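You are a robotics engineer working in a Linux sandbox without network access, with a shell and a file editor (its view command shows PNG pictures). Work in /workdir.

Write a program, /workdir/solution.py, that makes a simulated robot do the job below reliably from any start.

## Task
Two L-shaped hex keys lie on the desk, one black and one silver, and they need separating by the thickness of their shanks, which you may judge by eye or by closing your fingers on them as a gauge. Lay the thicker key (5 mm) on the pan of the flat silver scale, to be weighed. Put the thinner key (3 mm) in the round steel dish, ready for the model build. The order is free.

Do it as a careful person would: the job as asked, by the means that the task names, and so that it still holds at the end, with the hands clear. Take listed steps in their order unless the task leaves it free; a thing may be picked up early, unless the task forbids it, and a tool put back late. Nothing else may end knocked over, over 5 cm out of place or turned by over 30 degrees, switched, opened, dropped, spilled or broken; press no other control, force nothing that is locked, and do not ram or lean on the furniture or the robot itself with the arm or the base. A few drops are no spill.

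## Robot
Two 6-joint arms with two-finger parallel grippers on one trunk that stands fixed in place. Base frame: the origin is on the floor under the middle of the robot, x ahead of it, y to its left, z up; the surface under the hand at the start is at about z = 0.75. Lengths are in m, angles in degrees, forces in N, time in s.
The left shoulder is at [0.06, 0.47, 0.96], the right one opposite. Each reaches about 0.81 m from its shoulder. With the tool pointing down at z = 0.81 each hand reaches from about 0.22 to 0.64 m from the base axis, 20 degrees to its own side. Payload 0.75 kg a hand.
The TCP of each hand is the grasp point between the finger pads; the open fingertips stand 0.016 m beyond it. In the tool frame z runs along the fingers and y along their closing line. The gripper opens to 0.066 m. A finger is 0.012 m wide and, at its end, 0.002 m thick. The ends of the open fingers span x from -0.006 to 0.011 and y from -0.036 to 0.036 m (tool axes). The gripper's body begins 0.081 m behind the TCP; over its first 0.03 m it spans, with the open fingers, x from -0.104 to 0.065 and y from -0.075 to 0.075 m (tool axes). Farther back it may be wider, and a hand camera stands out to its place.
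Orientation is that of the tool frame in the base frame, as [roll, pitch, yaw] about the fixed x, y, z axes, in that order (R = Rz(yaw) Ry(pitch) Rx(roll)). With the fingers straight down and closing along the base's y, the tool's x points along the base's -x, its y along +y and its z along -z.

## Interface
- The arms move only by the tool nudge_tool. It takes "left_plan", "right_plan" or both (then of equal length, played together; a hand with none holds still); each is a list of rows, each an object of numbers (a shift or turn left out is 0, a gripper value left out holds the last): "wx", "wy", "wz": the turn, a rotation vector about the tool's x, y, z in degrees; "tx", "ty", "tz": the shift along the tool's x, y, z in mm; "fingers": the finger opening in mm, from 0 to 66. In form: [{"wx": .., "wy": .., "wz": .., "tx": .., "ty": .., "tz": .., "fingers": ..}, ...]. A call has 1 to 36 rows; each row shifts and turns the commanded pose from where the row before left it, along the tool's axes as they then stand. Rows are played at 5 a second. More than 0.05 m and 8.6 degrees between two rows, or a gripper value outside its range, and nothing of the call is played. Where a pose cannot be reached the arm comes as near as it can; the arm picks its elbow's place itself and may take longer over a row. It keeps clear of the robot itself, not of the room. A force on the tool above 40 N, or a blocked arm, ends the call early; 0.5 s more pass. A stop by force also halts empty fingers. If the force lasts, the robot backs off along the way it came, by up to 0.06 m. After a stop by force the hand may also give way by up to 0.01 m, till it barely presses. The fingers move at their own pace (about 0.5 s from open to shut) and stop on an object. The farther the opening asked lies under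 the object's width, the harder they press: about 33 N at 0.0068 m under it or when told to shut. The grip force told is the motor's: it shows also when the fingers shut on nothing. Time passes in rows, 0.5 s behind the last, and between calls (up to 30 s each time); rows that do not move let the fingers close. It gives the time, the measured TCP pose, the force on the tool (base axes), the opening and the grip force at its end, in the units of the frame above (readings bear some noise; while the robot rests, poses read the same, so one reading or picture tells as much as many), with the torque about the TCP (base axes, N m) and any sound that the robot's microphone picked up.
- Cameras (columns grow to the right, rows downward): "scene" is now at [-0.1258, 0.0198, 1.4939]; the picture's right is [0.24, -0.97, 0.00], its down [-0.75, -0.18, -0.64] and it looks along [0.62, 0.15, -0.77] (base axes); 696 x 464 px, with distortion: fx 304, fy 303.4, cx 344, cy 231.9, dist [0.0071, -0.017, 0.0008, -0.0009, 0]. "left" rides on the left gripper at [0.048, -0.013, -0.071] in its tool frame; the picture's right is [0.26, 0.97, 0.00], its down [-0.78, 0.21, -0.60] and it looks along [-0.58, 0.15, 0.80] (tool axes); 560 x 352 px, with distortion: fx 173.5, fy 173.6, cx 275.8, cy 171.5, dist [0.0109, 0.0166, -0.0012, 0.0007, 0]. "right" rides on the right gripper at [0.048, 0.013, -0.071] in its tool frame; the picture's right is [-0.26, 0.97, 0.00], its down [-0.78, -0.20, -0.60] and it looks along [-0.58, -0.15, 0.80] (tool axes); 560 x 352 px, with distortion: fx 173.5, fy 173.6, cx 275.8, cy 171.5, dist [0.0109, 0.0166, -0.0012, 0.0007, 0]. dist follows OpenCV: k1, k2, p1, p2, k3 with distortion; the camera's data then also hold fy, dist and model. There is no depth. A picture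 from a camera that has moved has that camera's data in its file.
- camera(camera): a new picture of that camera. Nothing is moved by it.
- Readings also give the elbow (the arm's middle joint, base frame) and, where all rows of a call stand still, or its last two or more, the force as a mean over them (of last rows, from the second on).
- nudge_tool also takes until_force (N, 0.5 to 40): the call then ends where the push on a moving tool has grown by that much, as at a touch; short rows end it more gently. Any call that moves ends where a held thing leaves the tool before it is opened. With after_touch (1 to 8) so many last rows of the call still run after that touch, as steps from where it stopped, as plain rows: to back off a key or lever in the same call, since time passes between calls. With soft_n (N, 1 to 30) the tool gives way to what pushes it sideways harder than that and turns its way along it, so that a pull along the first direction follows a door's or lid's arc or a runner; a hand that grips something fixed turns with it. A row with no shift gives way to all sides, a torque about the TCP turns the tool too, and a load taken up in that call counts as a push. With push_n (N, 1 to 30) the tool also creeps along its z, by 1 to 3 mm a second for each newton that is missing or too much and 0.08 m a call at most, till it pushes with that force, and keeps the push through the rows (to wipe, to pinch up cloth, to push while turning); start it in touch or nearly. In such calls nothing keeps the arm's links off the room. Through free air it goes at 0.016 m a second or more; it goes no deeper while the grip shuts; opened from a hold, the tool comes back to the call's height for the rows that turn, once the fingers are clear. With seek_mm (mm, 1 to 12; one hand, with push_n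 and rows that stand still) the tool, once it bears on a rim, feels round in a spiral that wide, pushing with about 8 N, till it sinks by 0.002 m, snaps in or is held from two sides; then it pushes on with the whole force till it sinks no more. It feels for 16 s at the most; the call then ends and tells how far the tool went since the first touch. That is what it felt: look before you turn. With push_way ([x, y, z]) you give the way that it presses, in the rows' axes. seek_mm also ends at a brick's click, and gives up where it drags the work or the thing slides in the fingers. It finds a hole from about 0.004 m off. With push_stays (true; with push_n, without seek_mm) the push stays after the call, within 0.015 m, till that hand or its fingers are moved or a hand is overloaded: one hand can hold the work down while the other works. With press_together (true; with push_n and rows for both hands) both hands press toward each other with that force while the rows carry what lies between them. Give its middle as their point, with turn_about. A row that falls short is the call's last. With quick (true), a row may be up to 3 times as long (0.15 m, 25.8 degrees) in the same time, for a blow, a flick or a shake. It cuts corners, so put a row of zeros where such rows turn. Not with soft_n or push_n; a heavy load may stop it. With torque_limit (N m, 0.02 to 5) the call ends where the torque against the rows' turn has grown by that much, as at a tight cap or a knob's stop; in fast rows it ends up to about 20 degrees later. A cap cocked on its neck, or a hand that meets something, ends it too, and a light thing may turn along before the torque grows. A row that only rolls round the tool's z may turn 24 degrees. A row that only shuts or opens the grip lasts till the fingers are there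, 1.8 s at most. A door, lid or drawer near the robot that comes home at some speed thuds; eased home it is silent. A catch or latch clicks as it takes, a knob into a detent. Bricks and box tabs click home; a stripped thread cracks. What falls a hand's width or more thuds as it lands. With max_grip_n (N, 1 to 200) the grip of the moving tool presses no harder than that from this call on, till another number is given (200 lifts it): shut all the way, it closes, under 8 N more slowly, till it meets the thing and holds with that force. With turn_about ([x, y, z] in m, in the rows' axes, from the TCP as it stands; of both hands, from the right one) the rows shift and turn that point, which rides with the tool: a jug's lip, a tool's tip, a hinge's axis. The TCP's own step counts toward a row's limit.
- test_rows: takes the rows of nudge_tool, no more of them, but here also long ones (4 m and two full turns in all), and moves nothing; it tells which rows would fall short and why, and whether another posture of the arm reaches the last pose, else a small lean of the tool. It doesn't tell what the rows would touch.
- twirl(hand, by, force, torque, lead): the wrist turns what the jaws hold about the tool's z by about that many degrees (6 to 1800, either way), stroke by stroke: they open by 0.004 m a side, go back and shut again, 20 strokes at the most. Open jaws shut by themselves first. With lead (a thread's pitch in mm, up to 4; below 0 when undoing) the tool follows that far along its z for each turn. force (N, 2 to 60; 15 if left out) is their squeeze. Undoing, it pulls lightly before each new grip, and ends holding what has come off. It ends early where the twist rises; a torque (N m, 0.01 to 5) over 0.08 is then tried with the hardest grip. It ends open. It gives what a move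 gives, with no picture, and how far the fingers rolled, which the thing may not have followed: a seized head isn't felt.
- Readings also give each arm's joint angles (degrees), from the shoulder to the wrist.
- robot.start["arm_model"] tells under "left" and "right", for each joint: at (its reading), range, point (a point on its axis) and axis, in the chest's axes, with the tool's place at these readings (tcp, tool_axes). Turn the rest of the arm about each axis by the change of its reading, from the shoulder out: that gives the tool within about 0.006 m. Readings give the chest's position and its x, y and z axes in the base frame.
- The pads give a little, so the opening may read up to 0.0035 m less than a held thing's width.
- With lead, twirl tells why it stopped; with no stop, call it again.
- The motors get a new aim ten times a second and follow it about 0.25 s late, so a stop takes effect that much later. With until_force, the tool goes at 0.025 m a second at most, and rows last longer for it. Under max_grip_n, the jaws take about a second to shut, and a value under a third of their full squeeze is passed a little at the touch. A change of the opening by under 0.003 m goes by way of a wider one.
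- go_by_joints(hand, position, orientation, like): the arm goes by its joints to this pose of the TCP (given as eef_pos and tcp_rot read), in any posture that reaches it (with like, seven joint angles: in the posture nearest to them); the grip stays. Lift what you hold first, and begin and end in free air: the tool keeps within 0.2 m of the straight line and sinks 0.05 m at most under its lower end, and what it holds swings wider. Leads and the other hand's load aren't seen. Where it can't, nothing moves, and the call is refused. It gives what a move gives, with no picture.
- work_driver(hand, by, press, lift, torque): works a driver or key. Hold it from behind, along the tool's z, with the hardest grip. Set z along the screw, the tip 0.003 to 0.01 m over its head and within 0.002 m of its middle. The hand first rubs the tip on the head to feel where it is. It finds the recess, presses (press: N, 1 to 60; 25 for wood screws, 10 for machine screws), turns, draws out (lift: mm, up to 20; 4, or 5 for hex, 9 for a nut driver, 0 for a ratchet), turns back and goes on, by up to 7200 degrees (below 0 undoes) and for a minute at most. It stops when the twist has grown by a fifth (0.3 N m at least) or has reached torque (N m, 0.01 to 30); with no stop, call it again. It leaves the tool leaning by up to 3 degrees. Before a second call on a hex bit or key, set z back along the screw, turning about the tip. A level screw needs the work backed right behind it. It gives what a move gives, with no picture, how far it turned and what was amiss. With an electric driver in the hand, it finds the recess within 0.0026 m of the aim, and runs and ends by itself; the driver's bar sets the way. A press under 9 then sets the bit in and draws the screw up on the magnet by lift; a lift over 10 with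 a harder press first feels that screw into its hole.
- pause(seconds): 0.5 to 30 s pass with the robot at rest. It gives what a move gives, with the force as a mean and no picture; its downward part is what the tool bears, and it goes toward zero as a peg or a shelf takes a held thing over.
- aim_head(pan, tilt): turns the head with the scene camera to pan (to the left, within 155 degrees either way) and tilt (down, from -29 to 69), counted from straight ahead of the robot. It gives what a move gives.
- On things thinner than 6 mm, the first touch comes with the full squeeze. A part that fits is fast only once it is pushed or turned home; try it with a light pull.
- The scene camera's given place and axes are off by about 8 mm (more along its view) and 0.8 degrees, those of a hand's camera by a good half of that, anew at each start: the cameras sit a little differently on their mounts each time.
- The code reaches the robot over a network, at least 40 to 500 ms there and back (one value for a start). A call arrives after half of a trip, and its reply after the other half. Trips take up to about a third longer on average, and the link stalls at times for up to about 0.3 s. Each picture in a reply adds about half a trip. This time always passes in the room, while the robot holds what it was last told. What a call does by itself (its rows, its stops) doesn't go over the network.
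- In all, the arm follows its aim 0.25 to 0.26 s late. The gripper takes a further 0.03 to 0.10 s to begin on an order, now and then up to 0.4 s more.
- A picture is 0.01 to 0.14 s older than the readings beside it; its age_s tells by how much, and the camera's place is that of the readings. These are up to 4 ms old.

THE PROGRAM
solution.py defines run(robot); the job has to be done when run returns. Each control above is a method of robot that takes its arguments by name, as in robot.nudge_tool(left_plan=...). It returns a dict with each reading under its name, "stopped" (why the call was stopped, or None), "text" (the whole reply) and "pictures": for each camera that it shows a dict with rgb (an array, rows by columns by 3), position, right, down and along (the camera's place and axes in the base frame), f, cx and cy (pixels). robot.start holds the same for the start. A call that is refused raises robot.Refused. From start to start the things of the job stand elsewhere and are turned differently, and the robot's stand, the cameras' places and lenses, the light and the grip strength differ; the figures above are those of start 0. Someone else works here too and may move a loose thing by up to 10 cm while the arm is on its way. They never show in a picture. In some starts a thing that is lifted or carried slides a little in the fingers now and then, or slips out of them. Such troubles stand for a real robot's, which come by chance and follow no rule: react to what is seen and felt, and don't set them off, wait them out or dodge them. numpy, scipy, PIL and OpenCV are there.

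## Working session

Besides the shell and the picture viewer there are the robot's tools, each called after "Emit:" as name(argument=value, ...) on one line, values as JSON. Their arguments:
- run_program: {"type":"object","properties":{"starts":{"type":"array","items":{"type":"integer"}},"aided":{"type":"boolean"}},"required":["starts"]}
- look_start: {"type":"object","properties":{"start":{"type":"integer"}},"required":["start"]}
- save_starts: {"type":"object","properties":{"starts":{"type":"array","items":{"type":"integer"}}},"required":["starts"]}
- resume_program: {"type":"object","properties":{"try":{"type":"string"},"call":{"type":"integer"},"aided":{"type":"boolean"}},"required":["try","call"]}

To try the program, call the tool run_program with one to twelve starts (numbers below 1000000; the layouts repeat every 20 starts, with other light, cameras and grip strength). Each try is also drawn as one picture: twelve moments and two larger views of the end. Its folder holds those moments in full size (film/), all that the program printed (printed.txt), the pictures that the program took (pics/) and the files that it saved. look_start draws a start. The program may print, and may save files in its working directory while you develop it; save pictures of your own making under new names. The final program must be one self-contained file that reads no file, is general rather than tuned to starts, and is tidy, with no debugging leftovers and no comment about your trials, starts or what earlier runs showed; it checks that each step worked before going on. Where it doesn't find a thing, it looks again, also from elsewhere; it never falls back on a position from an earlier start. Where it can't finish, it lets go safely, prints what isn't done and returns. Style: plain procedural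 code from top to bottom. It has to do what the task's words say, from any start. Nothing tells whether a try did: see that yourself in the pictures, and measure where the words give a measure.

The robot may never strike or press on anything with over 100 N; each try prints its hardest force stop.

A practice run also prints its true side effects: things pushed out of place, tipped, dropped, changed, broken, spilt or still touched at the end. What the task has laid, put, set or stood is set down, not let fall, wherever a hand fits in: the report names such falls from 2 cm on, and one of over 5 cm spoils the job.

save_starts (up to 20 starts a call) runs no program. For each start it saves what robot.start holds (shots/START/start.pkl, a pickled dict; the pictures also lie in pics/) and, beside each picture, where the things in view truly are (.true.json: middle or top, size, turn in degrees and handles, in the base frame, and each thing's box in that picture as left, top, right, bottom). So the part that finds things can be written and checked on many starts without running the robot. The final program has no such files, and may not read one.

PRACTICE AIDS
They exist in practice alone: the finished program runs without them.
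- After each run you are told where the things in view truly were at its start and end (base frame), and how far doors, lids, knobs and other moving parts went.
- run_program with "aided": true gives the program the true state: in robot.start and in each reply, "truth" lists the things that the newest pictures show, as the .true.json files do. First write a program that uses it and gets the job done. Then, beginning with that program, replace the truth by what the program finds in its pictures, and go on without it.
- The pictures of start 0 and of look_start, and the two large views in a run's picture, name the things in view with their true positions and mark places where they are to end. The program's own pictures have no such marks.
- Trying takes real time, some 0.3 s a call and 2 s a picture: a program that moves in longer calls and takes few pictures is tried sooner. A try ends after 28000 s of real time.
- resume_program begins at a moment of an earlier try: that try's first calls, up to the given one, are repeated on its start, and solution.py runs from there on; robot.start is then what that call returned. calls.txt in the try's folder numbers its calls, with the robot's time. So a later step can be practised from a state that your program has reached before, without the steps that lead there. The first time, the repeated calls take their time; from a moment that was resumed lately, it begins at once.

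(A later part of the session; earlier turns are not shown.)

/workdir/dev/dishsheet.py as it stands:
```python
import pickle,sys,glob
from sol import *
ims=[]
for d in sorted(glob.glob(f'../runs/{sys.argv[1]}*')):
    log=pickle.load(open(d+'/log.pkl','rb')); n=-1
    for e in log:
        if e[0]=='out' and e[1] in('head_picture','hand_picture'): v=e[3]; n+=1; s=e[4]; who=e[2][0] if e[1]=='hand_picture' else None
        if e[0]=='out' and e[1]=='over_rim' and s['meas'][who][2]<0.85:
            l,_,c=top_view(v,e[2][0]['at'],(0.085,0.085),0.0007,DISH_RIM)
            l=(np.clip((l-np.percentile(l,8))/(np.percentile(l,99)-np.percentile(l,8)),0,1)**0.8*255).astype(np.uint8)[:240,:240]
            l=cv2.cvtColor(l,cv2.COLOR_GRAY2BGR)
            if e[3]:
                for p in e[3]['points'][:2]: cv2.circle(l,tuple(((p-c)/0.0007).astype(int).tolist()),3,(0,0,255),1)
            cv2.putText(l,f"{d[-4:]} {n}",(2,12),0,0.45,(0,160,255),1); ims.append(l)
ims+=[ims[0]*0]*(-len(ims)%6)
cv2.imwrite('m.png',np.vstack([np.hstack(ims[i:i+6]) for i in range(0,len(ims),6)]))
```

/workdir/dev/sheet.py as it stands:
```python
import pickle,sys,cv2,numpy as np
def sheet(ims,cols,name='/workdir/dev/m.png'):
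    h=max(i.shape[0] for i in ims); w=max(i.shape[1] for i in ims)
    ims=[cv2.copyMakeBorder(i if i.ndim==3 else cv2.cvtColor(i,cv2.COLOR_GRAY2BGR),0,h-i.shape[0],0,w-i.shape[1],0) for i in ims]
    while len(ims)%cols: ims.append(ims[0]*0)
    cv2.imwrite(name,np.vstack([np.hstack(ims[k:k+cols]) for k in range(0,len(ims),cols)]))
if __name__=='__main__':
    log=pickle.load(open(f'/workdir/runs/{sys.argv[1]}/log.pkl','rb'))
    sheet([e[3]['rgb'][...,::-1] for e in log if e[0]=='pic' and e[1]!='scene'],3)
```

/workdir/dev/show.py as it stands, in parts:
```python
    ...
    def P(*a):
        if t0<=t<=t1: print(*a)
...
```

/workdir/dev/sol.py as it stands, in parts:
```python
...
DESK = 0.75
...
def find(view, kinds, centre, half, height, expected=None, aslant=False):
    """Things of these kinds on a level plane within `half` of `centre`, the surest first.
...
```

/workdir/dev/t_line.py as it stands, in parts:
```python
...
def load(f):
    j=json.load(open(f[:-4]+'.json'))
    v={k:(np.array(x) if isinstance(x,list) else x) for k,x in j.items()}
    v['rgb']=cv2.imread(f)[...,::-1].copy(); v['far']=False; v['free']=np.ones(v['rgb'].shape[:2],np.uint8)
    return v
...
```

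Emit:
run_program(starts=[2209,2210,2213,2215,2217,2219])

```text
start 2209: the program ran to its end; ended at 643 s after 468 calls; force stops 0; side effects: 3 mm silver hex key was let fall 4 cm into its place; picture: runs/038_start2209/film.png
truly, at the start (base frame, m): 5 mm black hex key middle [0.316, 0.273, 0.752], turned -46.0 degrees; parts scale pan top [0.508, 0.17, 0.768], turned -90.0 degrees; 3 mm silver hex key middle [0.419, 0.004, 0.751], turned 13.0 degrees; steel parts dish middle [0.482, -0.082, 0.76], turned -68.0 degrees; parts scale tare button middle [0.404, 0.115, 0.769], slid to -0.0 (shut 0.0, open 0.002); parts scale middle [0.49, 0.17, 0.759], turned -90.0 degrees; steel washer middle [0.469, -0.059, 0.755], turned -28.0 degrees; small screwdriver middle [0.586, 0.414, 0.758], turned 7.0 degrees; white cap middle [0.66, 0.361, 0.758], turned 39.0 degrees
truly, at the end (base frame, m): 5 mm black hex key middle [0.316, 0.273, 0.752], turned -46.0 degrees; parts scale pan top [0.508, 0.17, 0.768], turned -90.0 degrees; 3 mm silver hex key middle [0.444, -0.118, 0.754], turned -99.0 degrees; steel parts dish middle [0.483, -0.064, 0.76], turned -67.0 degrees; wheel nut middle [0.515, -0.365, 0.78], turned -70.0 degrees; wheel nut middle [0.515, -0.41, 0.78], turned -120.0 degrees; drive shaft middle [0.578, -0.29, 0.753], turned -94.0 degrees; drive shaft middle [0.6, -0.29, 0.753], turned -84.0 degrees; hub carrier middle [0.518, -0.364, 0.766], turned -70.0 degrees; model rear wing middle [0.69, -0.3, 0.781], turned -6.0 degrees; tester switch middle [0.59, -0.44, 0.78], slid to 0.0 (shut 0.0, open 0.01); tester knob middle [0.62, -0.445, 0.782], turned to 45.0 degrees (shut 0.0, open 135.0); hub carrier middle [0.517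, -0.412, 0.766], turned -120.0 degrees; nine volt battery middle [0.669, -0.429, 0.778], turned -90.0 degrees; servo tester middle [0.631, -0.445, 0.763], turned -90.0 degrees; shock absorber rod middle [0.542, -0.465, 0.757], slid to -0.0 (shut 0.0, open 0.011)
truly, parts that move: parts scale tare button slides from 0 (shut) to 2 (open) mm: -0 at the start, -0 to -0 on the way, -0 at the end; shock absorber rod slides from 0 (shut) to 11 (open) mm: -0 at the start, -0 to -0 on the way, -0 at the end; tester switch slides from 0 (shut) to 10 (open) mm: 0 at the start, 0 to 0 on the way, 0 at the end; tester knob turns from 0 (shut) to 135 (open) degrees: 45 at the start, 45 to 45 on the way, 45 at the end; right suspension arm turns from 0 (shut) to 22 (open) degrees: -0 at the start, -0 to -0 on the way, -0 at the end
No good grip on the thin key.
Holding the thin key; the fingers read 1.8 mm.
HARNESS drop out -11 side 194 heading 11 t=74.0
The thin key leans over the rim of the dish.
No good grip on the thin key.
The thin key leans over the rim of the dish.
No good grip on the thin key.
The thin key leans over the rim of the dish.
Holding the thin key; the fingers read 1.8 mm.
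HARNESS drop out -9 side 238 heading -108 t=198.3
The thin key is not to be seen.
The thin key is not to be seen.
The thin key is not to be seen.
The thin key is not to be seen.
The thin key is not to be seen.
The thin key is not to be seen.

start 2210: the program ran to its end; ended at 498 s after 316 calls; force stops 2, the hardest at 40 N; side effects: parts dish was pushed out of place; picture: runs/038_start2210/film.png
truly, at the start (base frame, m): 5 mm black hex key middle [0.326, -0.023, 0.752], turned -90.0 degrees; parts scale pan top [0.479, -0.239, 0.768], turned -135.0 degrees; 3 mm silver hex key middle [0.257, -0.279, 0.751], turned -51.0 degrees; steel parts dish middle [0.262, -0.432, 0.76], turned -179.0 degrees; steel washer middle [0.285, -0.45, 0.755], turned -179.0 degrees; steel washer middle [0.288, -0.429, 0.755], turned -139.0 degrees; gearbox cover middle [0.429, -0.544, 0.761], turned 131.0 degrees; parts scale tare button middle [0.367, -0.204, 0.769], slid to -0.0 (shut 0.0, open 0.002); drive shaft middle [0.204, -0.614, 0.753], turned -139.0 degrees; drive shaft middle [0.219, -0.629, 0.753], turned -129.0 degrees; model rear wing middle [0.276, -0.7, 0.781], turned -51.0 degrees; parts scale middle [0.467, -0.226, 0.759], turned -135.0 degrees; model car chassis middle [0.546, -0.646, 0.766], turned 136.0 degrees; right suspension arm middle [0.645, -0.476, 0.779], turned to -0.0 degrees (shut 0.0, open 22.0); crown gear middle [0.68, -0.516, 0.782], turned to -0.0 degrees (shut 0.0, open 360.0); tester knob middle [0.124, -0.753, 0.782], turned to 45.0 degrees (shut 0.0, open 135.0)
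truly, at the end (base frame, m): 5 mm black hex key middle [0.326, -0.023, 0.752], turned -90.0 degrees; parts scale pan top [0.479, -0.239, 0.768], turned -135.0 degrees; 3 mm silver hex key middle [0.251, -0.341, 0.757], turned -157.0 degrees; steel parts dish middle [0.231, -0.357, 0.761], turned 66.0 degrees; steel washer middle [0.253, -0.387, 0.755], turned 71.0 degrees; parts scale tare button middle [0.367, -0.204, 0.769], slid to -0.0 (shut 0.0, open 0.002); parts scale middle [0.467, -0.226, 0.759], turned -135.0 degrees; drive shaft middle [0.219, -0.629, 0.753], turned -129.0 degrees; gearbox cover middle [0.429, -0.544, 0.761], turned 131.0 degrees; model rear wing middle [0.276, -0.7, 0.781], turned -51.0 degrees; model shock absorber middle [0.037, -0.694, 0.757], turned -135.0 degrees; tester switch middle [0.106, -0.728, 0.78], slid to 0.0 (shut 0.0, open 0.01); shock absorber rod middle [0.055, -0.712, 0.757], slid to -0.0 (shut 0.0, open 0.011); servo tester middle [0.132, -0.761, 0.763], turned -135.0 degrees; model shock absorber middle [0.012, -0.719, 0.757], turned -135.0 degrees; shock absorber rod middle [0.03, -0.737, 0.757], slid to -0.0 (shut 0.0, open 0.011)
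truly, parts that move: parts scale tare button slides from 0 (shut) to 2 (open) mm: -0 at the start, -0 to -0 on the way, -0 at the end; right suspension arm turns from 0 (shut) to 22 (open) degrees: -0 at the start, -0 to -0 on the way, -0 at the end; crown gear turns from 0 (shut) to 360 (open) degrees: -0 at the start, -0 to -0 on the way, -0 at the end; tester knob turns from 0 (shut) to 135 (open) degrees: 45 at the start, 45 to 45 on the way, 45 at the end; shock absorber rod slides from 0 (shut) to 11 (open) mm: -0 at the start, -0 to -0 on the way, -0 at the end; pinion shaft turns from 0 (shut) to 360 (open) degrees: -0 at the start, -0 to -0 on the way, -0 at the end; left suspension arm turns from 0 (shut) to 22 (open) degrees: -0 at the start, -0 to -0 on the way, -0 at the end; tester switch slides from 0 (shut) to 10 (open) mm: 0 at the start, 0 to 0 on the way, 0 at the end
Holding the thin key; the fingers read 2.0 mm.
HARNESS drop out -15 side 41 heading -118 t=63.1
The thin key leans over the rim of the dish.
No good grip on the thin key.
The thin key leans over the rim of the dish.
No good grip on the thin key.
The thin key leans over the rim of the dish.
No good grip on the thin key.
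The thin key leans over the rim of the dish.
No good grip on the thin key.
The thin key is not to be seen.
Holding the thin key; the fingers read 2.0 mm.
The key slipped from the fingers.
HARNESS drop out -10 side 50 heading 63 t=417.1
Holding the thin key; the fingers read 2.0 mm.
HARNESS drop out -9 side 40 heading 34 t=480.4
HARNESS done

start 2213: the program ran to its end; ended at 110 s after 70 calls; force stops 0; side effects: none; picture: runs/038_start2213/film.png
truly, at the start (base frame, m): 5 mm black hex key middle [0.353, 0.201, 0.752], turned 6.0 degrees; parts scale pan top [0.558, 0.17, 0.768], turned -90.0 degrees; 3 mm silver hex key middle [0.425, -0.139, 0.751], turned -115.0 degrees; steel parts dish middle [0.601, -0.157, 0.76], turned 171.0 degrees; parts scale tare button middle [0.454, 0.115, 0.769], slid to -0.0 (shut 0.0, open 0.002); parts scale middle [0.54, 0.17, 0.759], turned -90.0 degrees; hub carrier middle [0.568, -0.364, 0.766], turned -70.0 degrees
truly, at the end (base frame, m): 5 mm black hex key middle [0.353, 0.201, 0.752], turned 6.0 degrees; parts scale pan top [0.558, 0.17, 0.768], turned -90.0 degrees; 3 mm silver hex key middle [0.588, -0.163, 0.755], turned -68.0 degrees; steel parts dish middle [0.601, -0.157, 0.76], turned 171.0 degrees; steel washer middle [0.62, -0.178, 0.755], turned 171.0 degrees; steel washer middle [0.627, -0.158, 0.755], turned -149.0 degrees; drive shaft middle [0.628, -0.29, 0.753], turned -94.0 degrees; drive shaft middle [0.65, -0.29, 0.753], turned -84.0 degrees; gearbox cover middle [0.738, -0.082, 0.761], turned 176.0 degrees; model rear wing middle [0.74, -0.3, 0.781], turned -6.0 degrees; hub carrier middle [0.568, -0.364, 0.766], turned -70.0 degrees; hub carrier middle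 [0.567, -0.412, 0.766], turned -120.0 degrees; tester knob middle [0.67, -0.445, 0.782], turned to 45.0 degrees (shut 0.0, open 135.0); nine volt battery middle [0.719, -0.429, 0.778], turned -90.0 degrees; servo tester middle [0.681, -0.445, 0.763], turned -90.0 degrees; model shock absorber middle [0.567, -0.465, 0.757], turned -90.0 degrees
truly, parts that move: parts scale tare button slides from 0 (shut) to 2 (open) mm: -0 at the start, -0 to -0 on the way, -0 at the end; tester knob turns from 0 (shut) to 135 (open) degrees: 45 at the start, 45 to 45 on the way, 45 at the end; shock absorber rod slides from 0 (shut) to 11 (open) mm: -0 at the start, -0 to -0 on the way, -0 at the end; tester switch slides from 0 (shut) to 10 (open) mm: 0 at the start, 0 to 0 on the way, 0 at the end
Holding the thin key; the fingers read 2.0 mm.
HARNESS drop out -7 side 64 heading 59 t=93.7
HARNESS done

start 2215: the program ran to its end; ended at 104 s after 73 calls; force stops 0; side effects: parts dish was pushed out of place; picture: runs/038_start2215/film.png
truly, at the start (base frame, m): 5 mm black hex key middle [0.272, 0.199, 0.752], turned 156.0 degrees; parts scale pan top [0.508, 0.12, 0.768], turned -90.0 degrees; 3 mm silver hex key middle [0.45, -0.082, 0.751], turned -60.0 degrees; steel parts dish middle [0.551, -0.129, 0.76], turned -111.0 degrees; parts scale tare button middle [0.404, 0.065, 0.769], slid to -0.0 (shut 0.0, open 0.002); parts scale middle [0.49, 0.12, 0.759], turned -90.0 degrees; steel washer middle [0.557, -0.104, 0.755], turned -71.0 degrees; steel washer middle [0.576, -0.115, 0.755], turned -111.0 degrees; small screwdriver middle [0.586, 0.364, 0.758], turned 7.0 degrees; thread lock tube middle [0.679, 0.288, 0.756], turned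 39.0 degrees; drive shaft middle [0.578, -0.34, 0.753], turned -94.0 degrees; gearbox cover middle [0.688, -0.132, 0.761], turned 176.0 degrees; drive shaft middle [0.6, -0.34, 0.753], turned -84.0 degrees; hub carrier middle [0.518, -0.414, 0.766], turned -70.0 degrees
truly, at the end (base frame, m): 5 mm black hex key middle [0.272, 0.199, 0.752], turned 156.0 degrees; parts scale pan top [0.508, 0.12, 0.768], turned -90.0 degrees; 3 mm silver hex key middle [0.541, -0.151, 0.755], turned -127.0 degrees; steel parts dish middle [0.525, -0.142, 0.76], turned -73.0 degrees; steel washer middle [0.531, -0.123, 0.755], turned -55.0 degrees; steel washer middle [0.525, -0.113, 0.755], turned -40.0 degrees; gearbox cover middle [0.688, -0.132, 0.761], turned 176.0 degrees; drive shaft middle [0.578, -0.34, 0.753], turned -94.0 degrees; drive shaft middle [0.6, -0.34, 0.753], turned -84.0 degrees; parts scale tare button middle [0.404, 0.065, 0.769], slid to -0.0 (shut 0.0, open 0.002); model rear wing middle [0.69, -0.35, 0.781], turned -6.0 degrees; hub carrier middle [0.518, -0.414, 0.766], turned -70.0 degrees; parts scale middle [0.49, 0.12, 0.759], turned -90.0 degrees; hub carrier middle [0.517, -0.462, 0.766], turned -120.0 degrees; model car chassis middle [0.843, -0.121, 0.766], turned -179.0 degrees; small screwdriver middle [0.586, 0.364, 0.758], turned 7.0 degrees
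truly, parts that move: parts scale tare button slides from 0 (shut) to 2 (open) mm: -0 at the start, -0 to -0 on the way, -0 at the end; tester knob turns from 0 (shut) to 135 (open) degrees: 45 at the start, 45 to 45 on the way, 45 at the end; right suspension arm turns from 0 (shut) to 22 (open) degrees: -0 at the start, -0 to -0 on the way, -0 at the end
Holding the thin key; the fingers read 2.2 mm.
HARNESS drop out -8 side 248 heading 45 t=47.4
The thin key leans over the rim of the dish.
No good grip on the thin key.
HARNESS done

start 2217: the program ran to its end; ended at 48 s after 39 calls; force stops 0; side effects: none; picture: runs/038_start2217/film.png
truly, at the start (base frame, m): 5 mm black hex key middle [0.327, 0.079, 0.752], turned -86.0 degrees; parts scale pan top [0.558, 0.12, 0.768], turned -90.0 degrees; 3 mm silver hex key middle [0.418, -0.201, 0.751], turned -108.0 degrees; steel parts dish middle [0.505, -0.129, 0.76], turned -74.0 degrees; hub carrier middle [0.568, -0.414, 0.766], turned -70.0 degrees; drive shaft middle [0.628, -0.34, 0.753], turned -94.0 degrees; parts scale tare button middle [0.454, 0.065, 0.769], slid to -0.0 (shut 0.0, open 0.002); hub carrier middle [0.567, -0.461, 0.766], turned -120.0 degrees; drive shaft middle [0.65, -0.34, 0.753], turned -84.0 degrees; model shock absorber middle [0.567, -0.515, 0.757], turned -90.0 degrees; parts scale middle [0.54, 0.12, 0.759], turned -90.0 degrees; model rear wing middle [0.74, -0.35, 0.781], turned -6.0 degrees; model shock absorber middle [0.567, -0.55, 0.757], turned -90.0 degrees; gearbox cover middle [0.738, -0.132, 0.761], turned 176.0 degrees; servo tester middle [0.681, -0.495, 0.763], turned -90.0 degrees; nine volt battery middle [0.719, -0.479, 0.778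], turned -90.0 degrees
truly, at the end (base frame, m): 5 mm black hex key middle [0.327, 0.079, 0.752], turned -86.0 degrees; parts scale pan top [0.558, 0.12, 0.768], turned -90.0 degrees; 3 mm silver hex key middle [0.491, -0.15, 0.765], turned -125.0 degrees; steel parts dish middle [0.505, -0.129, 0.76], turned -74.0 degrees; steel washer middle [0.495, -0.105, 0.755], turned -34.0 degrees; steel washer middle [0.516, -0.103, 0.755], turned -74.0 degrees; parts scale tare button middle [0.454, 0.065, 0.769], slid to -0.0 (shut 0.0, open 0.002); gearbox cover middle [0.738, -0.132, 0.761], turned 176.0 degrees; drive shaft middle [0.628, -0.34, 0.753], turned -94.0 degrees; drive shaft middle [0.65, -0.34, 0.753], turned -84.0 degrees; parts scale middle [0.54, 0.12, 0.759], turned -90.0 degrees; hub carrier middle [0.568, -0.414, 0.766], turned -70.0 degrees; model rear wing middle [0.74, -0.35, 0.781], turned -6.0 degrees; hub carrier middle [0.567, -0.461, 0.766], turned -120.0 degrees; small screwdriver middle [0.635, 0.364, 0.758], turned 7.0 degrees; right suspension arm middle [0.842, 0.069, 0.779], turned to -0.0 degrees (shut 0.0, open 22.0)
truly, parts that move: parts scale tare button slides from 0 (shut) to 2 (open) mm: -0 at the start, -0 to -0 on the way, -0 at the end; tester knob turns from 0 (shut) to 135 (open) degrees: 45 at the start, 45 to 45 on the way, 45 at the end; right suspension arm turns from 0 (shut) to 22 (open) degrees: -0 at the start, -0 to -0 on the way, -0 at the end
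Holding the thin key; the fingers read 2.0 mm.
HARNESS drop out -10 side 196 heading 41 t=37.8
HARNESS done

start 2219: the program ran to its end; ended at 359 s after 270 calls; force stops 0; side effects: none; picture: runs/038_start2219/film.png
truly, at the start (base frame, m): 5 mm black hex key middle [0.265, 0.04, 0.752], turned -65.0 degrees; parts scale pan top [0.508, 0.12, 0.768], turned -90.0 degrees; 3 mm silver hex key middle [0.432, -0.168, 0.751], turned 83.0 degrees; steel parts dish middle [0.525, -0.153, 0.76], turned -53.0 degrees; parts scale tare button middle [0.404, 0.065, 0.769], slid to -0.0 (shut 0.0, open 0.002); parts scale middle [0.49, 0.12, 0.759], turned -90.0 degrees; small screwdriver middle [0.585, 0.364, 0.758], turned 7.0 degrees
truly, at the end (base frame, m): 5 mm black hex key middle [0.265, 0.04, 0.752], turned -65.0 degrees; parts scale pan top [0.508, 0.12, 0.768], turned -90.0 degrees; 3 mm silver hex key middle [0.517, -0.207, 0.76], turned -176.0 degrees; steel parts dish middle [0.525, -0.153, 0.76], turned -54.0 degrees; wheel nut middle [0.515, -0.415, 0.78], turned -70.0 degrees; hub carrier middle [0.518, -0.414, 0.766], turned -70.0 degrees; wheel nut middle [0.515, -0.46, 0.78], turned -120.0 degrees; drive shaft middle [0.578, -0.34, 0.753], turned -94.0 degrees; drive shaft middle [0.6, -0.34, 0.753], turned -84.0 degrees; hub carrier middle [0.517, -0.461, 0.766], turned -120.0 degrees; tester switch middle [0.59, -0.49, 0.78], slid to 0.0 (shut 0.0, open 0.01); steel washer middle [0.507, -0.134, 0.755], turned -14.0 degrees; model shock absorber middle [0.517, -0.515, 0.757], turned -90.0 degrees; model rear wing middle [0.69, -0.35, 0.781], turned -6.0 degrees; shock absorber rod middle [0.542, -0.515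, 0.757], slid to -0.0 (shut 0.0, open 0.011); tester knob middle [0.62, -0.495, 0.782], turned to 45.0 degrees (shut 0.0, open 135.0)
truly, parts that move: parts scale tare button slides from 0 (shut) to 2 (open) mm: -0 at the start, -0 to -0 on the way, -0 at the end; tester knob turns from 0 (shut) to 135 (open) degrees: 45 at the start, 45 to 45 on the way, 45 at the end; tester switch slides from 0 (shut) to 10 (open) mm: 0 at the start, 0 to 0 on the way, 0 at the end; shock absorber rod slides from 0 (shut) to 11 (open) mm: -0 at the start, -0 to -0 on the way, -0 at the end; right suspension arm turns from 0 (shut) to 22 (open) degrees: -0 at the start, -0 to -0 on the way, -0 at the end
Holding the thin key; the fingers read 2.0 mm.
HARNESS drop out -8 side 181 heading 25 t=49.1
Holding the thin key; the fingers read 2.0 mm.
HARNESS drop out -8 side 236 heading 68 t=98.9
Holding the thin key; the fingers read 2.0 mm.
HARNESS drop out -15 side 281 heading 98 t=149.4
The thin key is not to be seen.
The thin key is not to be seen.
HARNESS stuck
```

```bash
cd /workdir/dev; for r in "2209 0 - 74 200" "2210 0 - 63 200" "2215 0 - 47"; do echo "== $r"; python3 show.py 038_start$r | grep -v "carry z" | cut -c1-150; done
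sed -i 's/if e\[0\]==.out. and e\[1\]==.over_rim. and s\[.meas.\]\[who\]\[2\]<0.85:/if e[0]=="out" and e[1]=="over_rim" and s["meas"][who][2]<0.85 and n<40:/' dishsheet.py; python3 dishsheet.py 038
```

```text
== 2209 0 - 74 200
deliver thin False t=74.0
  over_rim [[422.0, -73.0], [481.0, -88.0]]
  over_rim None
  touch -0.4: 756.3/7 753.9/8 753.7/11 753.6/14 F [-4.5, -4.4, 11.1] pose [459.1 -81.6 753.6 -14.    0.1   0.5]
 pick_up right False t=112.2 w=13.2
deliver thin False t=112.2
  over_rim [[430.0, -87.0], [491.0, -90.0]]
  over_rim None
  touch -0.2: 755.1/6 753.8/7 753.5/10 753.8/13 F [-6.9, -7.7, 12.2] pose [461.6 -86.3 753.8  -3.1   0.1   0.3]
 pick_up right False t=153.7 w=13.3
deliver thin False t=153.7
  over_rim None
  over_rim [[432.0, -97.0], [490.0, -79.0]]
  touch 0.3: 756.7/6 754.5/6 754.3/9 754.3/12 F [1.4, 2.3, 10.5] pose [475.3 -82.1 754.3  17.    2.8   1.2]
  drawn to [476.3 -81.5 753.8  17.    2.9   1.4]
 pick_up right True t=187.1 w=1.8
deliver thin False t=198.3
== 2210 0 - 63 200
deliver thin False t=63.1
  over_rim [[257.0, -350.0], [278.0, -407.0]]
  over_rim [[263.0, -371.0], [281.0, -429.0]]
  touch 6.8: 769.7/4 765.4/3 762.7/3 760.8/4 F [0.2, -0.3, 16.3] pose [ 273.7 -398.3  760.8  -72.     0.4   -0.2]
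 pick_up right False t=108.9 w=13.0
deliver thin False t=108.9
  over_rim None
  over_rim None
  line 0.0042
  over_rim [[280.0, -414.0], [219.0, -407.0]]
  touch 0.6: 760.4/2 757.1/2 755.0/3 754.6/6 F [-1.4, -0.6, 31.7] pose [ 250.4 -410.3  754.6   -7.     0.2    0.1]
   pinch 160.2 right [ 250.8 -411.1  757.    -6.3    0.2    0.1] miss  w 0.0 F5 lags [ 0.5 -0.3] stopped in row 1 (right hand): the force on the tool 
 pick_up right False t=167.0 w=13.0
deliver thin False t=167.0
  over_rim [[298.0, -422.0], [243.0, -397.0]]
  over_rim None
  touch 2.5: 763.2/2 760.7/3 757.2/2 756.5/5 F [-2.1, -0.6, 23.0] pose [ 256.  -402.4  756.5  -24.2   -0.1    0. ]
== 2215 0 - 47
deliver thin False t=47.4
  over_rim [[538.0, -205.0], [576.0, -157.0]]
  over_rim None
  touch -2.7: 756.1/8 751.5/6 751.5/9 751.3/12 F [-3.3, -2.1, 9.7] pose [ 558.5 -176.2  751.3   51.8    3.9    5.3]
 pick_up right False t=91.4 w=13.3
deliver thin False t=91.4
  over_rim None
  over_rim None
  line 0.0536
deliver thin True t=103.4
```

View /workdir/dev/m.png

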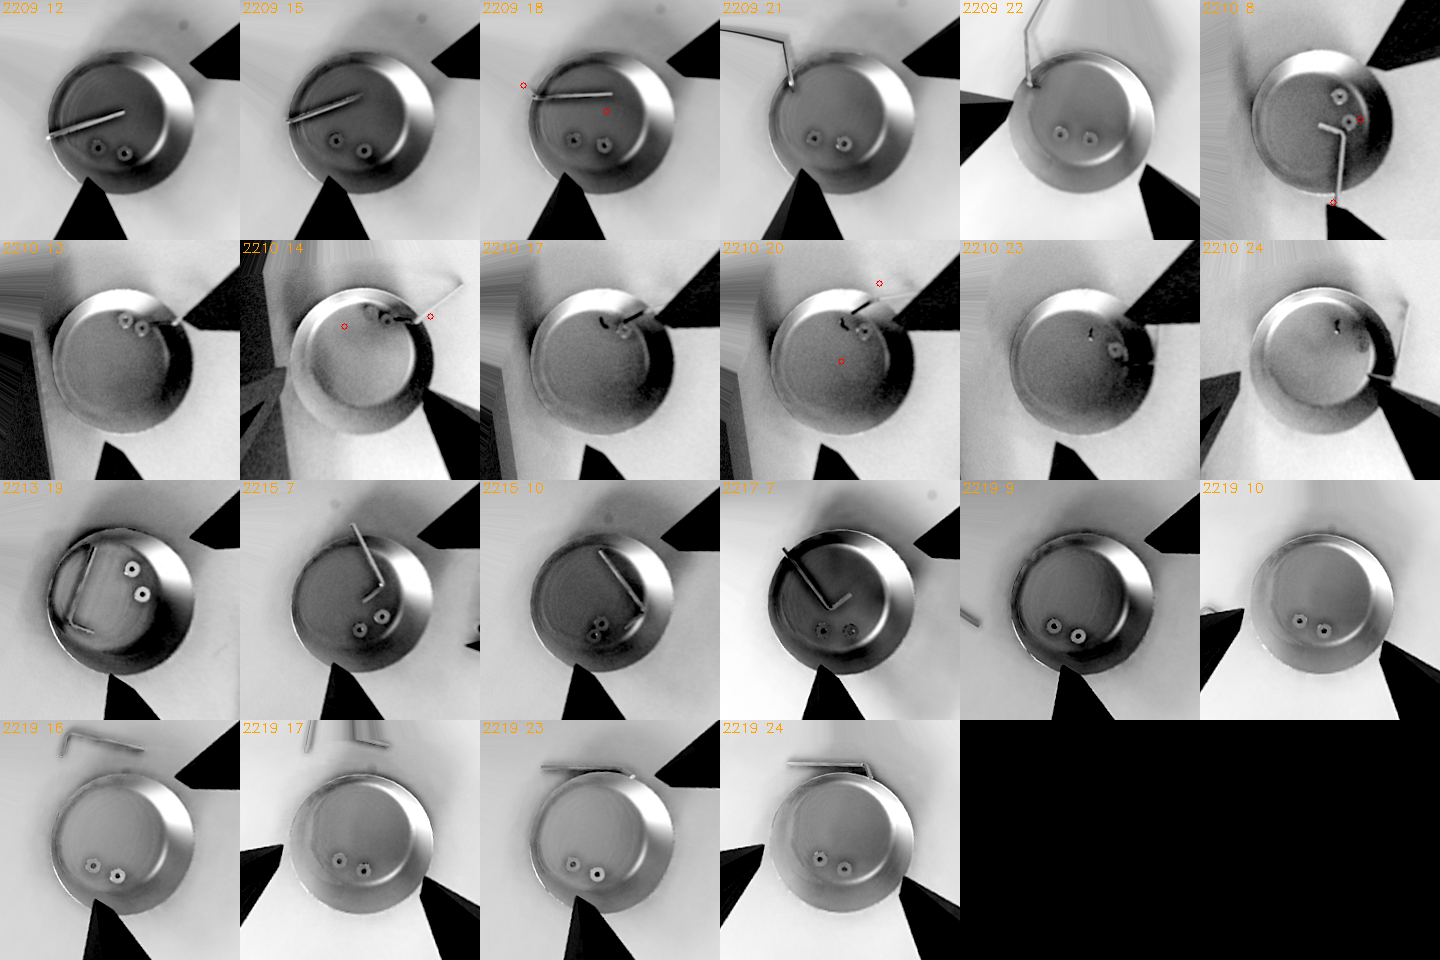

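```bash
cd /workdir/dev; cat > t_out.py <<'E'
import pickle,sys,glob
from sol import *
keep={}
for run,ns in (('038_start2209',(20,21,22)),('038_start2210',(13,14,23,24)),('038_start2219',(22,23,24)),('038_start2215',(6,7))):
    log=pickle.load(open(f'../runs/{run}/log.pkl','rb')); n=-1; P=[]
    for e in log:
        if e[0]=='out' and e[1] in('head_picture','hand_picture'): v=e[3]; n+=1
        if e[0]=='out' and e[1]=='pinch': P.append(round(e[4]['reading'][e[2][0]+'_gripper_width']*1000,1))
        if e[0]=='out' and e[1]=='over_rim' and n in ns:
            dish=e[2][0]; keep[run,n]=(v,dish)
            r=find(v,('thin',),dish['at'],0.1,DESK+0.006,aslant=True)
            print(run,n,(dish['at']*1000).round(),[(round(t['score'],2),(t['at']*1000).round().tolist(),round(t['yaw']),t['bent']) for t in r[:2]])
    print('pinch',P); del log
pickle.dump(keep,open('out.pkl','wb'))
E
python3 t_out.py; python3 show.py 038_start2219 1 - 150 215 | cut -c1-140 | head -22;  python3 show.py 038_start2209 1 - 199 262 | cut -c1-140 | head -20
```

```text
038_start2209 20 [488. -69.] [(0.48, [447.0, -132.0], 77, True)]
038_start2209 21 [485. -66.] [(0.42, [477.0, -110.0], 165, True)]
038_start2209 22 [485. -66.] [(0.46, [475.0, -109.0], 170, True)]
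pinch [0.0, 1.8, 0.2, 0.3, 1.8]
038_start2210 13 [ 227. -383.] []
038_start2210 14 [ 231. -382.] [(0.36, [291.0, -425.0], 143, True), (0.3, [281.0, -391.0], -96, True)]
038_start2210 23 [ 264. -377.] []
038_start2210 24 [ 270. -374.] [(0.32, [247.0, -412.0], 167, True), (0.31, [332.0, -385.0], 100, True)]
pinch [2.0, 0.0, 0.0, 0.0, 0.0, 2.0, 2.0]
038_start2219 22 [ 528. -167.] [(0.43, [490.0, -188.0], -68, True), (0.36, [483.0, -153.0], -97, True)]
038_start2219 23 [ 528. -163.] [(0.42, [490.0, -186.0], -67, True), (0.27, [484.0, -150.0], 86, False)]
038_start2219 24 [ 527. -163.] []
pinch [2.0, 2.0, 2.0]
038_start2215 6 [ 550. -145.] [(0.53, [562.0, -181.0], 55, True)]
038_start2215 7 [ 549. -140.] [(0.45, [562.0, -175.0], 56, True)]
pinch [2.2, 7.6]
  pic21 deliver head | dish 0.29 (524,-162) -161 ; dish 0.24 (612,-488) 80
  pic22 deliver right [ 507.  -171.7  885.5   33.4] | dish 0.43 (528,-167) 95
  over_rim None
  pic23 in_dish right [ 519.2 -170.5  815.3   33.1] | dish 0.45 (528,-163) -16
  over_rim None
  line 0.0032
  pic24 in_dish right [ 520.3 -167.   815.6  103. ] | dish 0.45 (527,-163) 81
  over_rim None
  line 0.0027
  pic24 deliver right [ 520.3 -167.   815.6  103. ] | thick 0.85 (260,20) -65 ; thick 0.44 (437,19) 175
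  pic25 deliver head | thick 0.87 (259,18) -66 ; thin 0.44 (180,510) -113
  pic26 deliver head | thick 0.81 (261,21) -66 ; thick 0.51 (637,-465) -179
  pic27 deliver right [ 511.4 -220.9  947.8   28.5] | thin 0.52 (575,-360) 84
  pic28 deliver right [ 561.8 -361.1  871.8   12.1] | thin 0.49 (577,-348) 84 ; thin 0.49 (610,-473) 176
  pic29 deliver right [ 550.7 -365.6  964.4   12.1] | thin 0.53 (576,-354) 84 ; thick 0.46 (619,-484) 175
  pic30 deliver left [173.6 503.8 874.4  18.3] | thin 0.37 (202,647) -176 ; thin 0.30 (106,495) 137
  pic31 deliver left [158.9 501.6 969.9  18.5] | thick 0.44 (172,639) -102 ; thin 0.28 (141,461) -63
  pic32 deliver left [591.7 476.1 870.    0.9] | thin 0.45 (636,350) 15 ; thick 0.44 (568,460) -174
  pic33 deliver left [575.8 476.3 955.5   0.7] | thin 0.45 (641,345) 13 ; thick 0.39 (579,454) 5
  pic34 deliver left [533.  477.1 879.2   1.1] | thin 0.41 (543,494) -178 ; thick 0.36 (568,467) -173
  pic35 deliver left [519.2 478.8 972.4   1.3] | thin 0.42 (540,484) -179 ; thick 0.38 (579,488) -179
  pic36 deliver left [317.5 127.6 967.2 -52.9] | thick 0.88 (238,7) -59 ; thick 0.41 (353,141) -79
  pic19 deliver head | dish 0.33 (482,-65) -20
  pic20 deliver right [462.5 -84.4 885.6  43.2] | dish 0.52 (488,-69) 108
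  over_rim None
  pic21 in_dish right [475.3 -77.6 815.9  43.3] | dish 0.52 (485,-66) 41
  over_rim None
  line 0.0022
  pic22 in_dish right [477.6 -75.4 813.1 113.3] | dish 0.54 (485,-66) -157
  over_rim None
  line 0.0023
  pic22 deliver right [477.6 -75.4 813.1 113.3] | thick 0.84 (309,266) -48
  pic23 deliver head | thick 0.88 (312,266) -48 ; thin 0.44 (579,-292) 86
  pic24 deliver head | thick 0.82 (309,265) -48 ; thick 0.54 (627,-415) 180
  pic25 deliver right [ 447.7 -138.2  945.5   40.5] | thick 0.39 (614,-301) 95
  pic26 deliver right [ 563.4 -295.1  864.6   19.1] | thin 0.52 (581,-295) 86 ; thin 0.44 (618,-421) 178
  pic27 deliver right [ 549.3 -302.6  964.2   19.1] | thin 0.51 (583,-301) 86
  pic28 deliver left [318.8 128.8 948.6 -52.7] | thin 0.61 (345,258) -134 ; thick 0.36 (435,97) 178
  pic29 deliver left [336.8 262.8 878.  -36.7] | thick 0.76 (304,262) -41
  pic30 deliver left [326.1 271.5 969.7 -36.6] | thick 0.75 (303,265) -42 ; thick 0.38 (393,172) -85
  pic31 deliver left [463.5 133.  947.8 -39.8] | thick 0.46 (423,78) 179 ; thin 0.32 (410,165) -85
  pic32 deliver left [313.3 327.6 954.7 -29. ] | thick 0.85 (309,265) -42
```

```bash
cd /workdir/dev && cat build.sh && wc -l part1.py part2.py part3.py && cat part1.py
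```

```text
#!/bin/bash
cd /workdir/dev; cat part1.py part2.py part3.py > sol.py
if [ "$1" = final ]; then cp sol.py ../solution.py; else cat sol.py debug.py $1 > ../solution.py; fi
python3 -m py_compile ../solution.py && rm -rf ../__pycache__
  209 part1.py
  214 part2.py
  627 part3.py
 1050 total
"""Sorts two hex keys by the thickness of their shanks: the thick one onto the scale, the thin one into the dish.

The head camera finds the things, a hand camera lines the fingers up, and the shut fingers gauge the shank.
Every round looks afresh, so a key that was moved or has slipped is simply fetched from where it now lies.
"""
import itertools

import cv2
import numpy as np
from scipy.spatial.transform import Rotation

# The things (m).
DESK = 0.75
THICKNESS = {"thick": 0.005, "thin": 0.003}
LENGTH = {"thick": 0.090, "thin": 0.061}        # shank, from its free end to the bend
LEG = 0.35                                      # short leg, as a share of the shank
HOLDS = ((0, 0.58), (0, 0.38), (0, 0.78), (0, 0.16), (1, 0.7))      # shank or leg and how far along, best first
SCALE_TOP = DESK + 0.018
SCALE_HALF = (0.11, 0.085)
PAN_HALF = (0.073, 0.07)
PAN_OFFSET = 0.018                              # from the scale's middle, away from its display
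BUTTON = np.array([-0.086, -0.055])             # the scale's tare button, from the scale's middle
DISH_RIM = DESK + 0.021
DISH_FLOOR = DESK + 0.004
DISH_RADIUS = 0.051
PLACE = {"thick": "scale", "thin": "dish"}
NAME = {"thick": "thick key", "thin": "thin key", "scale": "scale", "dish": "dish"}
SEEN_AT = {"thick": DESK + 0.002, "thin": DESK + 0.002, "scale": SCALE_TOP, "dish": DISH_RIM}
SURE = {"thick": 0.55, "thin": 0.5, "scale": 0.2, "dish": 0.25}     # fit from which a thing counts as seen
LINE = 0.0115                                   # contrast from which a line in the dish is the key
CROSSING = 0.025                                # the same for a line across its rim
WORK_AREA = (np.array([0.44, 0.0]), np.array([0.26, 0.55]))         # middle and half size

# The robot (m, degrees; finger openings in mm).
SHOULDER = {"left": np.array([0.06, 0.47, 0.96]), "right": np.array([0.06, -0.47, 0.96])}
TIP = 0.016                                     # from the TCP to the fingertips
PINCH = np.array([0.0027, 0, TIP])              # between the fingertips, in the tool frame
HAND_LENGTH = 0.216                             # from the wrist to the fingertips
ARM_LENGTH = 0.606                              # from the shoulder to the wrist, in two equal links
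PLATFORM = 0.232                                # the gripper's body has to stay ahead of this x
DOWN = np.diag([-1.0, 1.0, -1.0])
WIDE, NARROW, SHUT = 66, 22, 0
CLOSING = (18.4, 14.8, 11.2, 7.6, 4.0)          # steps from narrow to nearly shut
EMPTY = 0.0005                                  # an opening under this holds nothing
GAUGE = 0.0034                                  # an opening over this holds the thick key
CARRY = DESK + 0.038                            # clears the scale and the dish
ROOM = 0.012                                    # enough between the fingers and an edge
EASY = 7                                        # cost up to which one hand both picks and lays
STRAY = 0.22                                    # how far a key may have got from where the hand left it
ROUNDS = 10
HEAD_VIEWS = ((0, 55), (-15, 48), (15, 60))     # pan and tilt
SEARCH_GRID = [(x, y) for y in (0.11, 0.32, -0.11, -0.32) for x in (0.33, 0.49)]    # where the hands look around


# ---------------------------------------------------------------- geometry

def wrap(angle):
    return (angle + 180.0) % 360.0 - 180.0


def unit(angle):
    return np.array([np.cos(np.radians(angle)), np.sin(np.radians(angle))])


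def level_axes(angle):
    return np.array([unit(angle), unit(angle + 90)])


def distance(a, b):
    return float(np.hypot(a[0] - b[0], a[1] - b[1]))


def direction(start, end):
    return np.degrees(np.arctan2(end[1] - start[1], end[0] - start[0]))


def bearing(hand, point):
    return direction(SHOULDER[hand], point)


# A pose is [x, y, z, heading, lean x, lean y]: the place between the fingertips, the way that the
# side without the camera faces, and the degrees by which the fingers point off straight down.

def pose_axes(pose):
    lean = Rotation.from_rotvec([pose[5], -pose[4], 0], degrees=True)
    return (lean * Rotation.from_euler("z", pose[3], degrees=True)).as_matrix() @ DOWN


def raised(pose, by):
    return pose + [0, 0, by, 0, 0, 0]


def leaning(heading, pitch, roll):
    """Lean in the base frame from a pitch along the heading and a roll to its left."""
    return (pitch * unit(heading) + roll * unit(heading + 90)).T


def pitch_and_roll(pose, heading):
    return pose[4:] @ unit(heading), pose[4:] @ unit(heading + 90)


def wrist_place(hand, poses):
    """Where the wrist is, counted from the shoulder."""
    lean = np.radians(poses[..., 4:])
    tilt = np.linalg.norm(lean, axis=-1, keepdims=True)
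    fingers = np.concatenate([lean * np.sinc(tilt / np.pi), -np.cos(tilt)], axis=-1)
    return poses[..., :3] - HAND_LENGTH * fingers - SHOULDER[hand]


def joint_angles(hand, pose):
    """Swing of the arm, lift of the upper arm, half the elbow's bend, and the wrist's three angles."""
    x, y, z = wrist_place(hand, pose)
    stretch = min(np.linalg.norm([x, y, z]) / ARM_LENGTH, 1)
    swing, slope, bend = np.degrees([np.arctan2(y, x), np.arctan2(z, np.hypot(x, y)), np.arccos(stretch)])
    pitch, roll = pitch_and_roll(pose, swing)
    return np.array([swing, slope + bend, bend, pose[3] - swing, pitch - slope + bend, roll])


def joint_pose(hand, angles):
    swing, lift, bend, turn, pitch, roll = angles
    level, up = ARM_LENGTH * np.cos(np.radians(bend)) * unit(lift - bend)
    pose = np.r_[0, 0, 0, swing + turn, leaning(swing, pitch + lift - 2 * bend, roll)]
    pose[:3] = np.r_[level * unit(swing), up] - wrist_place(hand, pose)
    return pose


def tool_pose(reading, hand):
    axes = Rotation.from_euler("xyz", reading[hand + "_tcp_rot"], degrees=True).as_matrix()
    return np.array(reading[hand + "_eef_pos"]), axes


def measured(state, hand):
    tcp, axes = tool_pose(state["reading"], hand)
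    tip = tcp + axes @ PINCH
    lean = np.degrees(axes[:2, 2]) / np.sinc(np.arccos(min(-axes[2, 2], 1)) / np.pi)
    level = Rotation.from_rotvec([-lean[1], lean[0], 0], degrees=True).apply(-axes[:, 0])
    outward = bearing(hand, tip)
    return np.array([*tip, outward + wrap(np.degrees(np.arctan2(level[1], level[0])) - outward), *lean])


def opening(state, hand):
    return state["reading"][hand + "_gripper_width"]


# ---------------------------------------------------------------- pictures

def project(view, points):
    """Pixels (column, row) of points in the base frame."""
    ray = points - view["position"]
    depth = np.maximum(ray @ view["along"], 1e-3)
    x, y = ray @ view["right"] / depth, ray @ view["down"] / depth
    k1, k2, p1, p2, k3 = view["dist"]
    r2 = np.minimum(x * x + y * y, 5.0)
    gain = 1 + r2 * (k1 + r2 * (k2 + r2 * k3))
    column = view["cx"] + view["f"] * (x * gain + 2 * p1 * x * y + p2 * (r2 + 2 * x * x))
    row = view["cy"] + view["fy"] * (y * gain + p1 * (r2 + 2 * y * y) + 2 * p2 * x * y)
    return np.clip(np.stack([column, row], -1), -5000, 5000).astype(np.float32)


def sample(image, pixels):
    """Values of an image at a table of (column, row); zero outside it."""
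    parts = [cv2.remap(image, pixels[i:i + 30000].astype(np.float32), None, cv2.INTER_LINEAR)
             for i in range(0, len(pixels), 30000)]
    return np.concatenate(parts)


def brightness(view):
    return np.log(view["rgb"].astype(np.float32).mean(2) + 25)


def finger_edges(width, backs):
    """Front and inner edge of each finger at these distances behind its tip (tool frame)."""
    backs = np.asarray(backs)[:, None]
    for side in (-1, 1):
        front = [0.0073, side * (width / 2 + 0.0024), TIP] + backs * [0.2, side * 0.45, -1]
        inner = [-0.002, side * width / 2, TIP] + backs * [-0.42, side * 0.13, -1]
        yield side, front, inner


def mount_error(view, tcp, axes, width):
    """How far a hand camera sits from its given place (tool frame), from the open fingers' outline."""
    points, outward = [], []
    for side, front, inner in finger_edges(width, np.linspace(0, 0.018, 10)):
        end = [[x, side * width / 2, TIP] for x in np.linspace(-0.001, 0.006, 5)]
        points += [*front[1:], *inner[1:], *end]
        outward += [[1, 0.3 * side, 0]] * 9 + [[-0.3, -side, 0]] * 9 + [[0, -side, 0]] * 5
    points, outward = np.array(points), np.array(outward) * 0.0007
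    light = cv2.GaussianBlur(brightness(view), (0, 0), 0.8)
    best = np.zeros(3)
    for step, count in ((0.0012, 10), (0.0003, 5)):
        shifts = best + step * np.array(list(itertools.product(range(-count, count + 1), repeat=3)))
        outside, inside = (sample(light, project(view, tcp + (points + way - shifts[:, None]) @ axes.T))
                           for way in (outward, -outward))
        contrast = np.tanh((outside - inside) / 0.8).mean(1)
        best = shifts[np.argmax(contrast - 100 * (shifts ** 2).sum(1))]
    return best, contrast.max()


def past_fingers(view, tcp, axes, width):
    """Mask of the pixels that the fingers leave free."""
    free = np.ones(view["rgb"].shape[:2], np.uint8)
    for side, front, inner in finger_edges(width, [0, 0.025, 0.05]):
        flank = [[0.014, side * (width / 2 + y), z] for y, z in ((0.026, -0.025), (0.042, -0.04))]
        root = [[x, side * (width / 2 + y), -0.065] for x, y in ((0.02, 0.045), (-0.04, 0.01))]
        outline = project(view, tcp + np.vstack([front[:2], flank, root, inner[::-1]]) @ axes.T)
        cv2.fillPoly(free, [outline.astype(np.int32)], 0)
    return cv2.erode(free, np.ones((5, 5), np.uint8))
```

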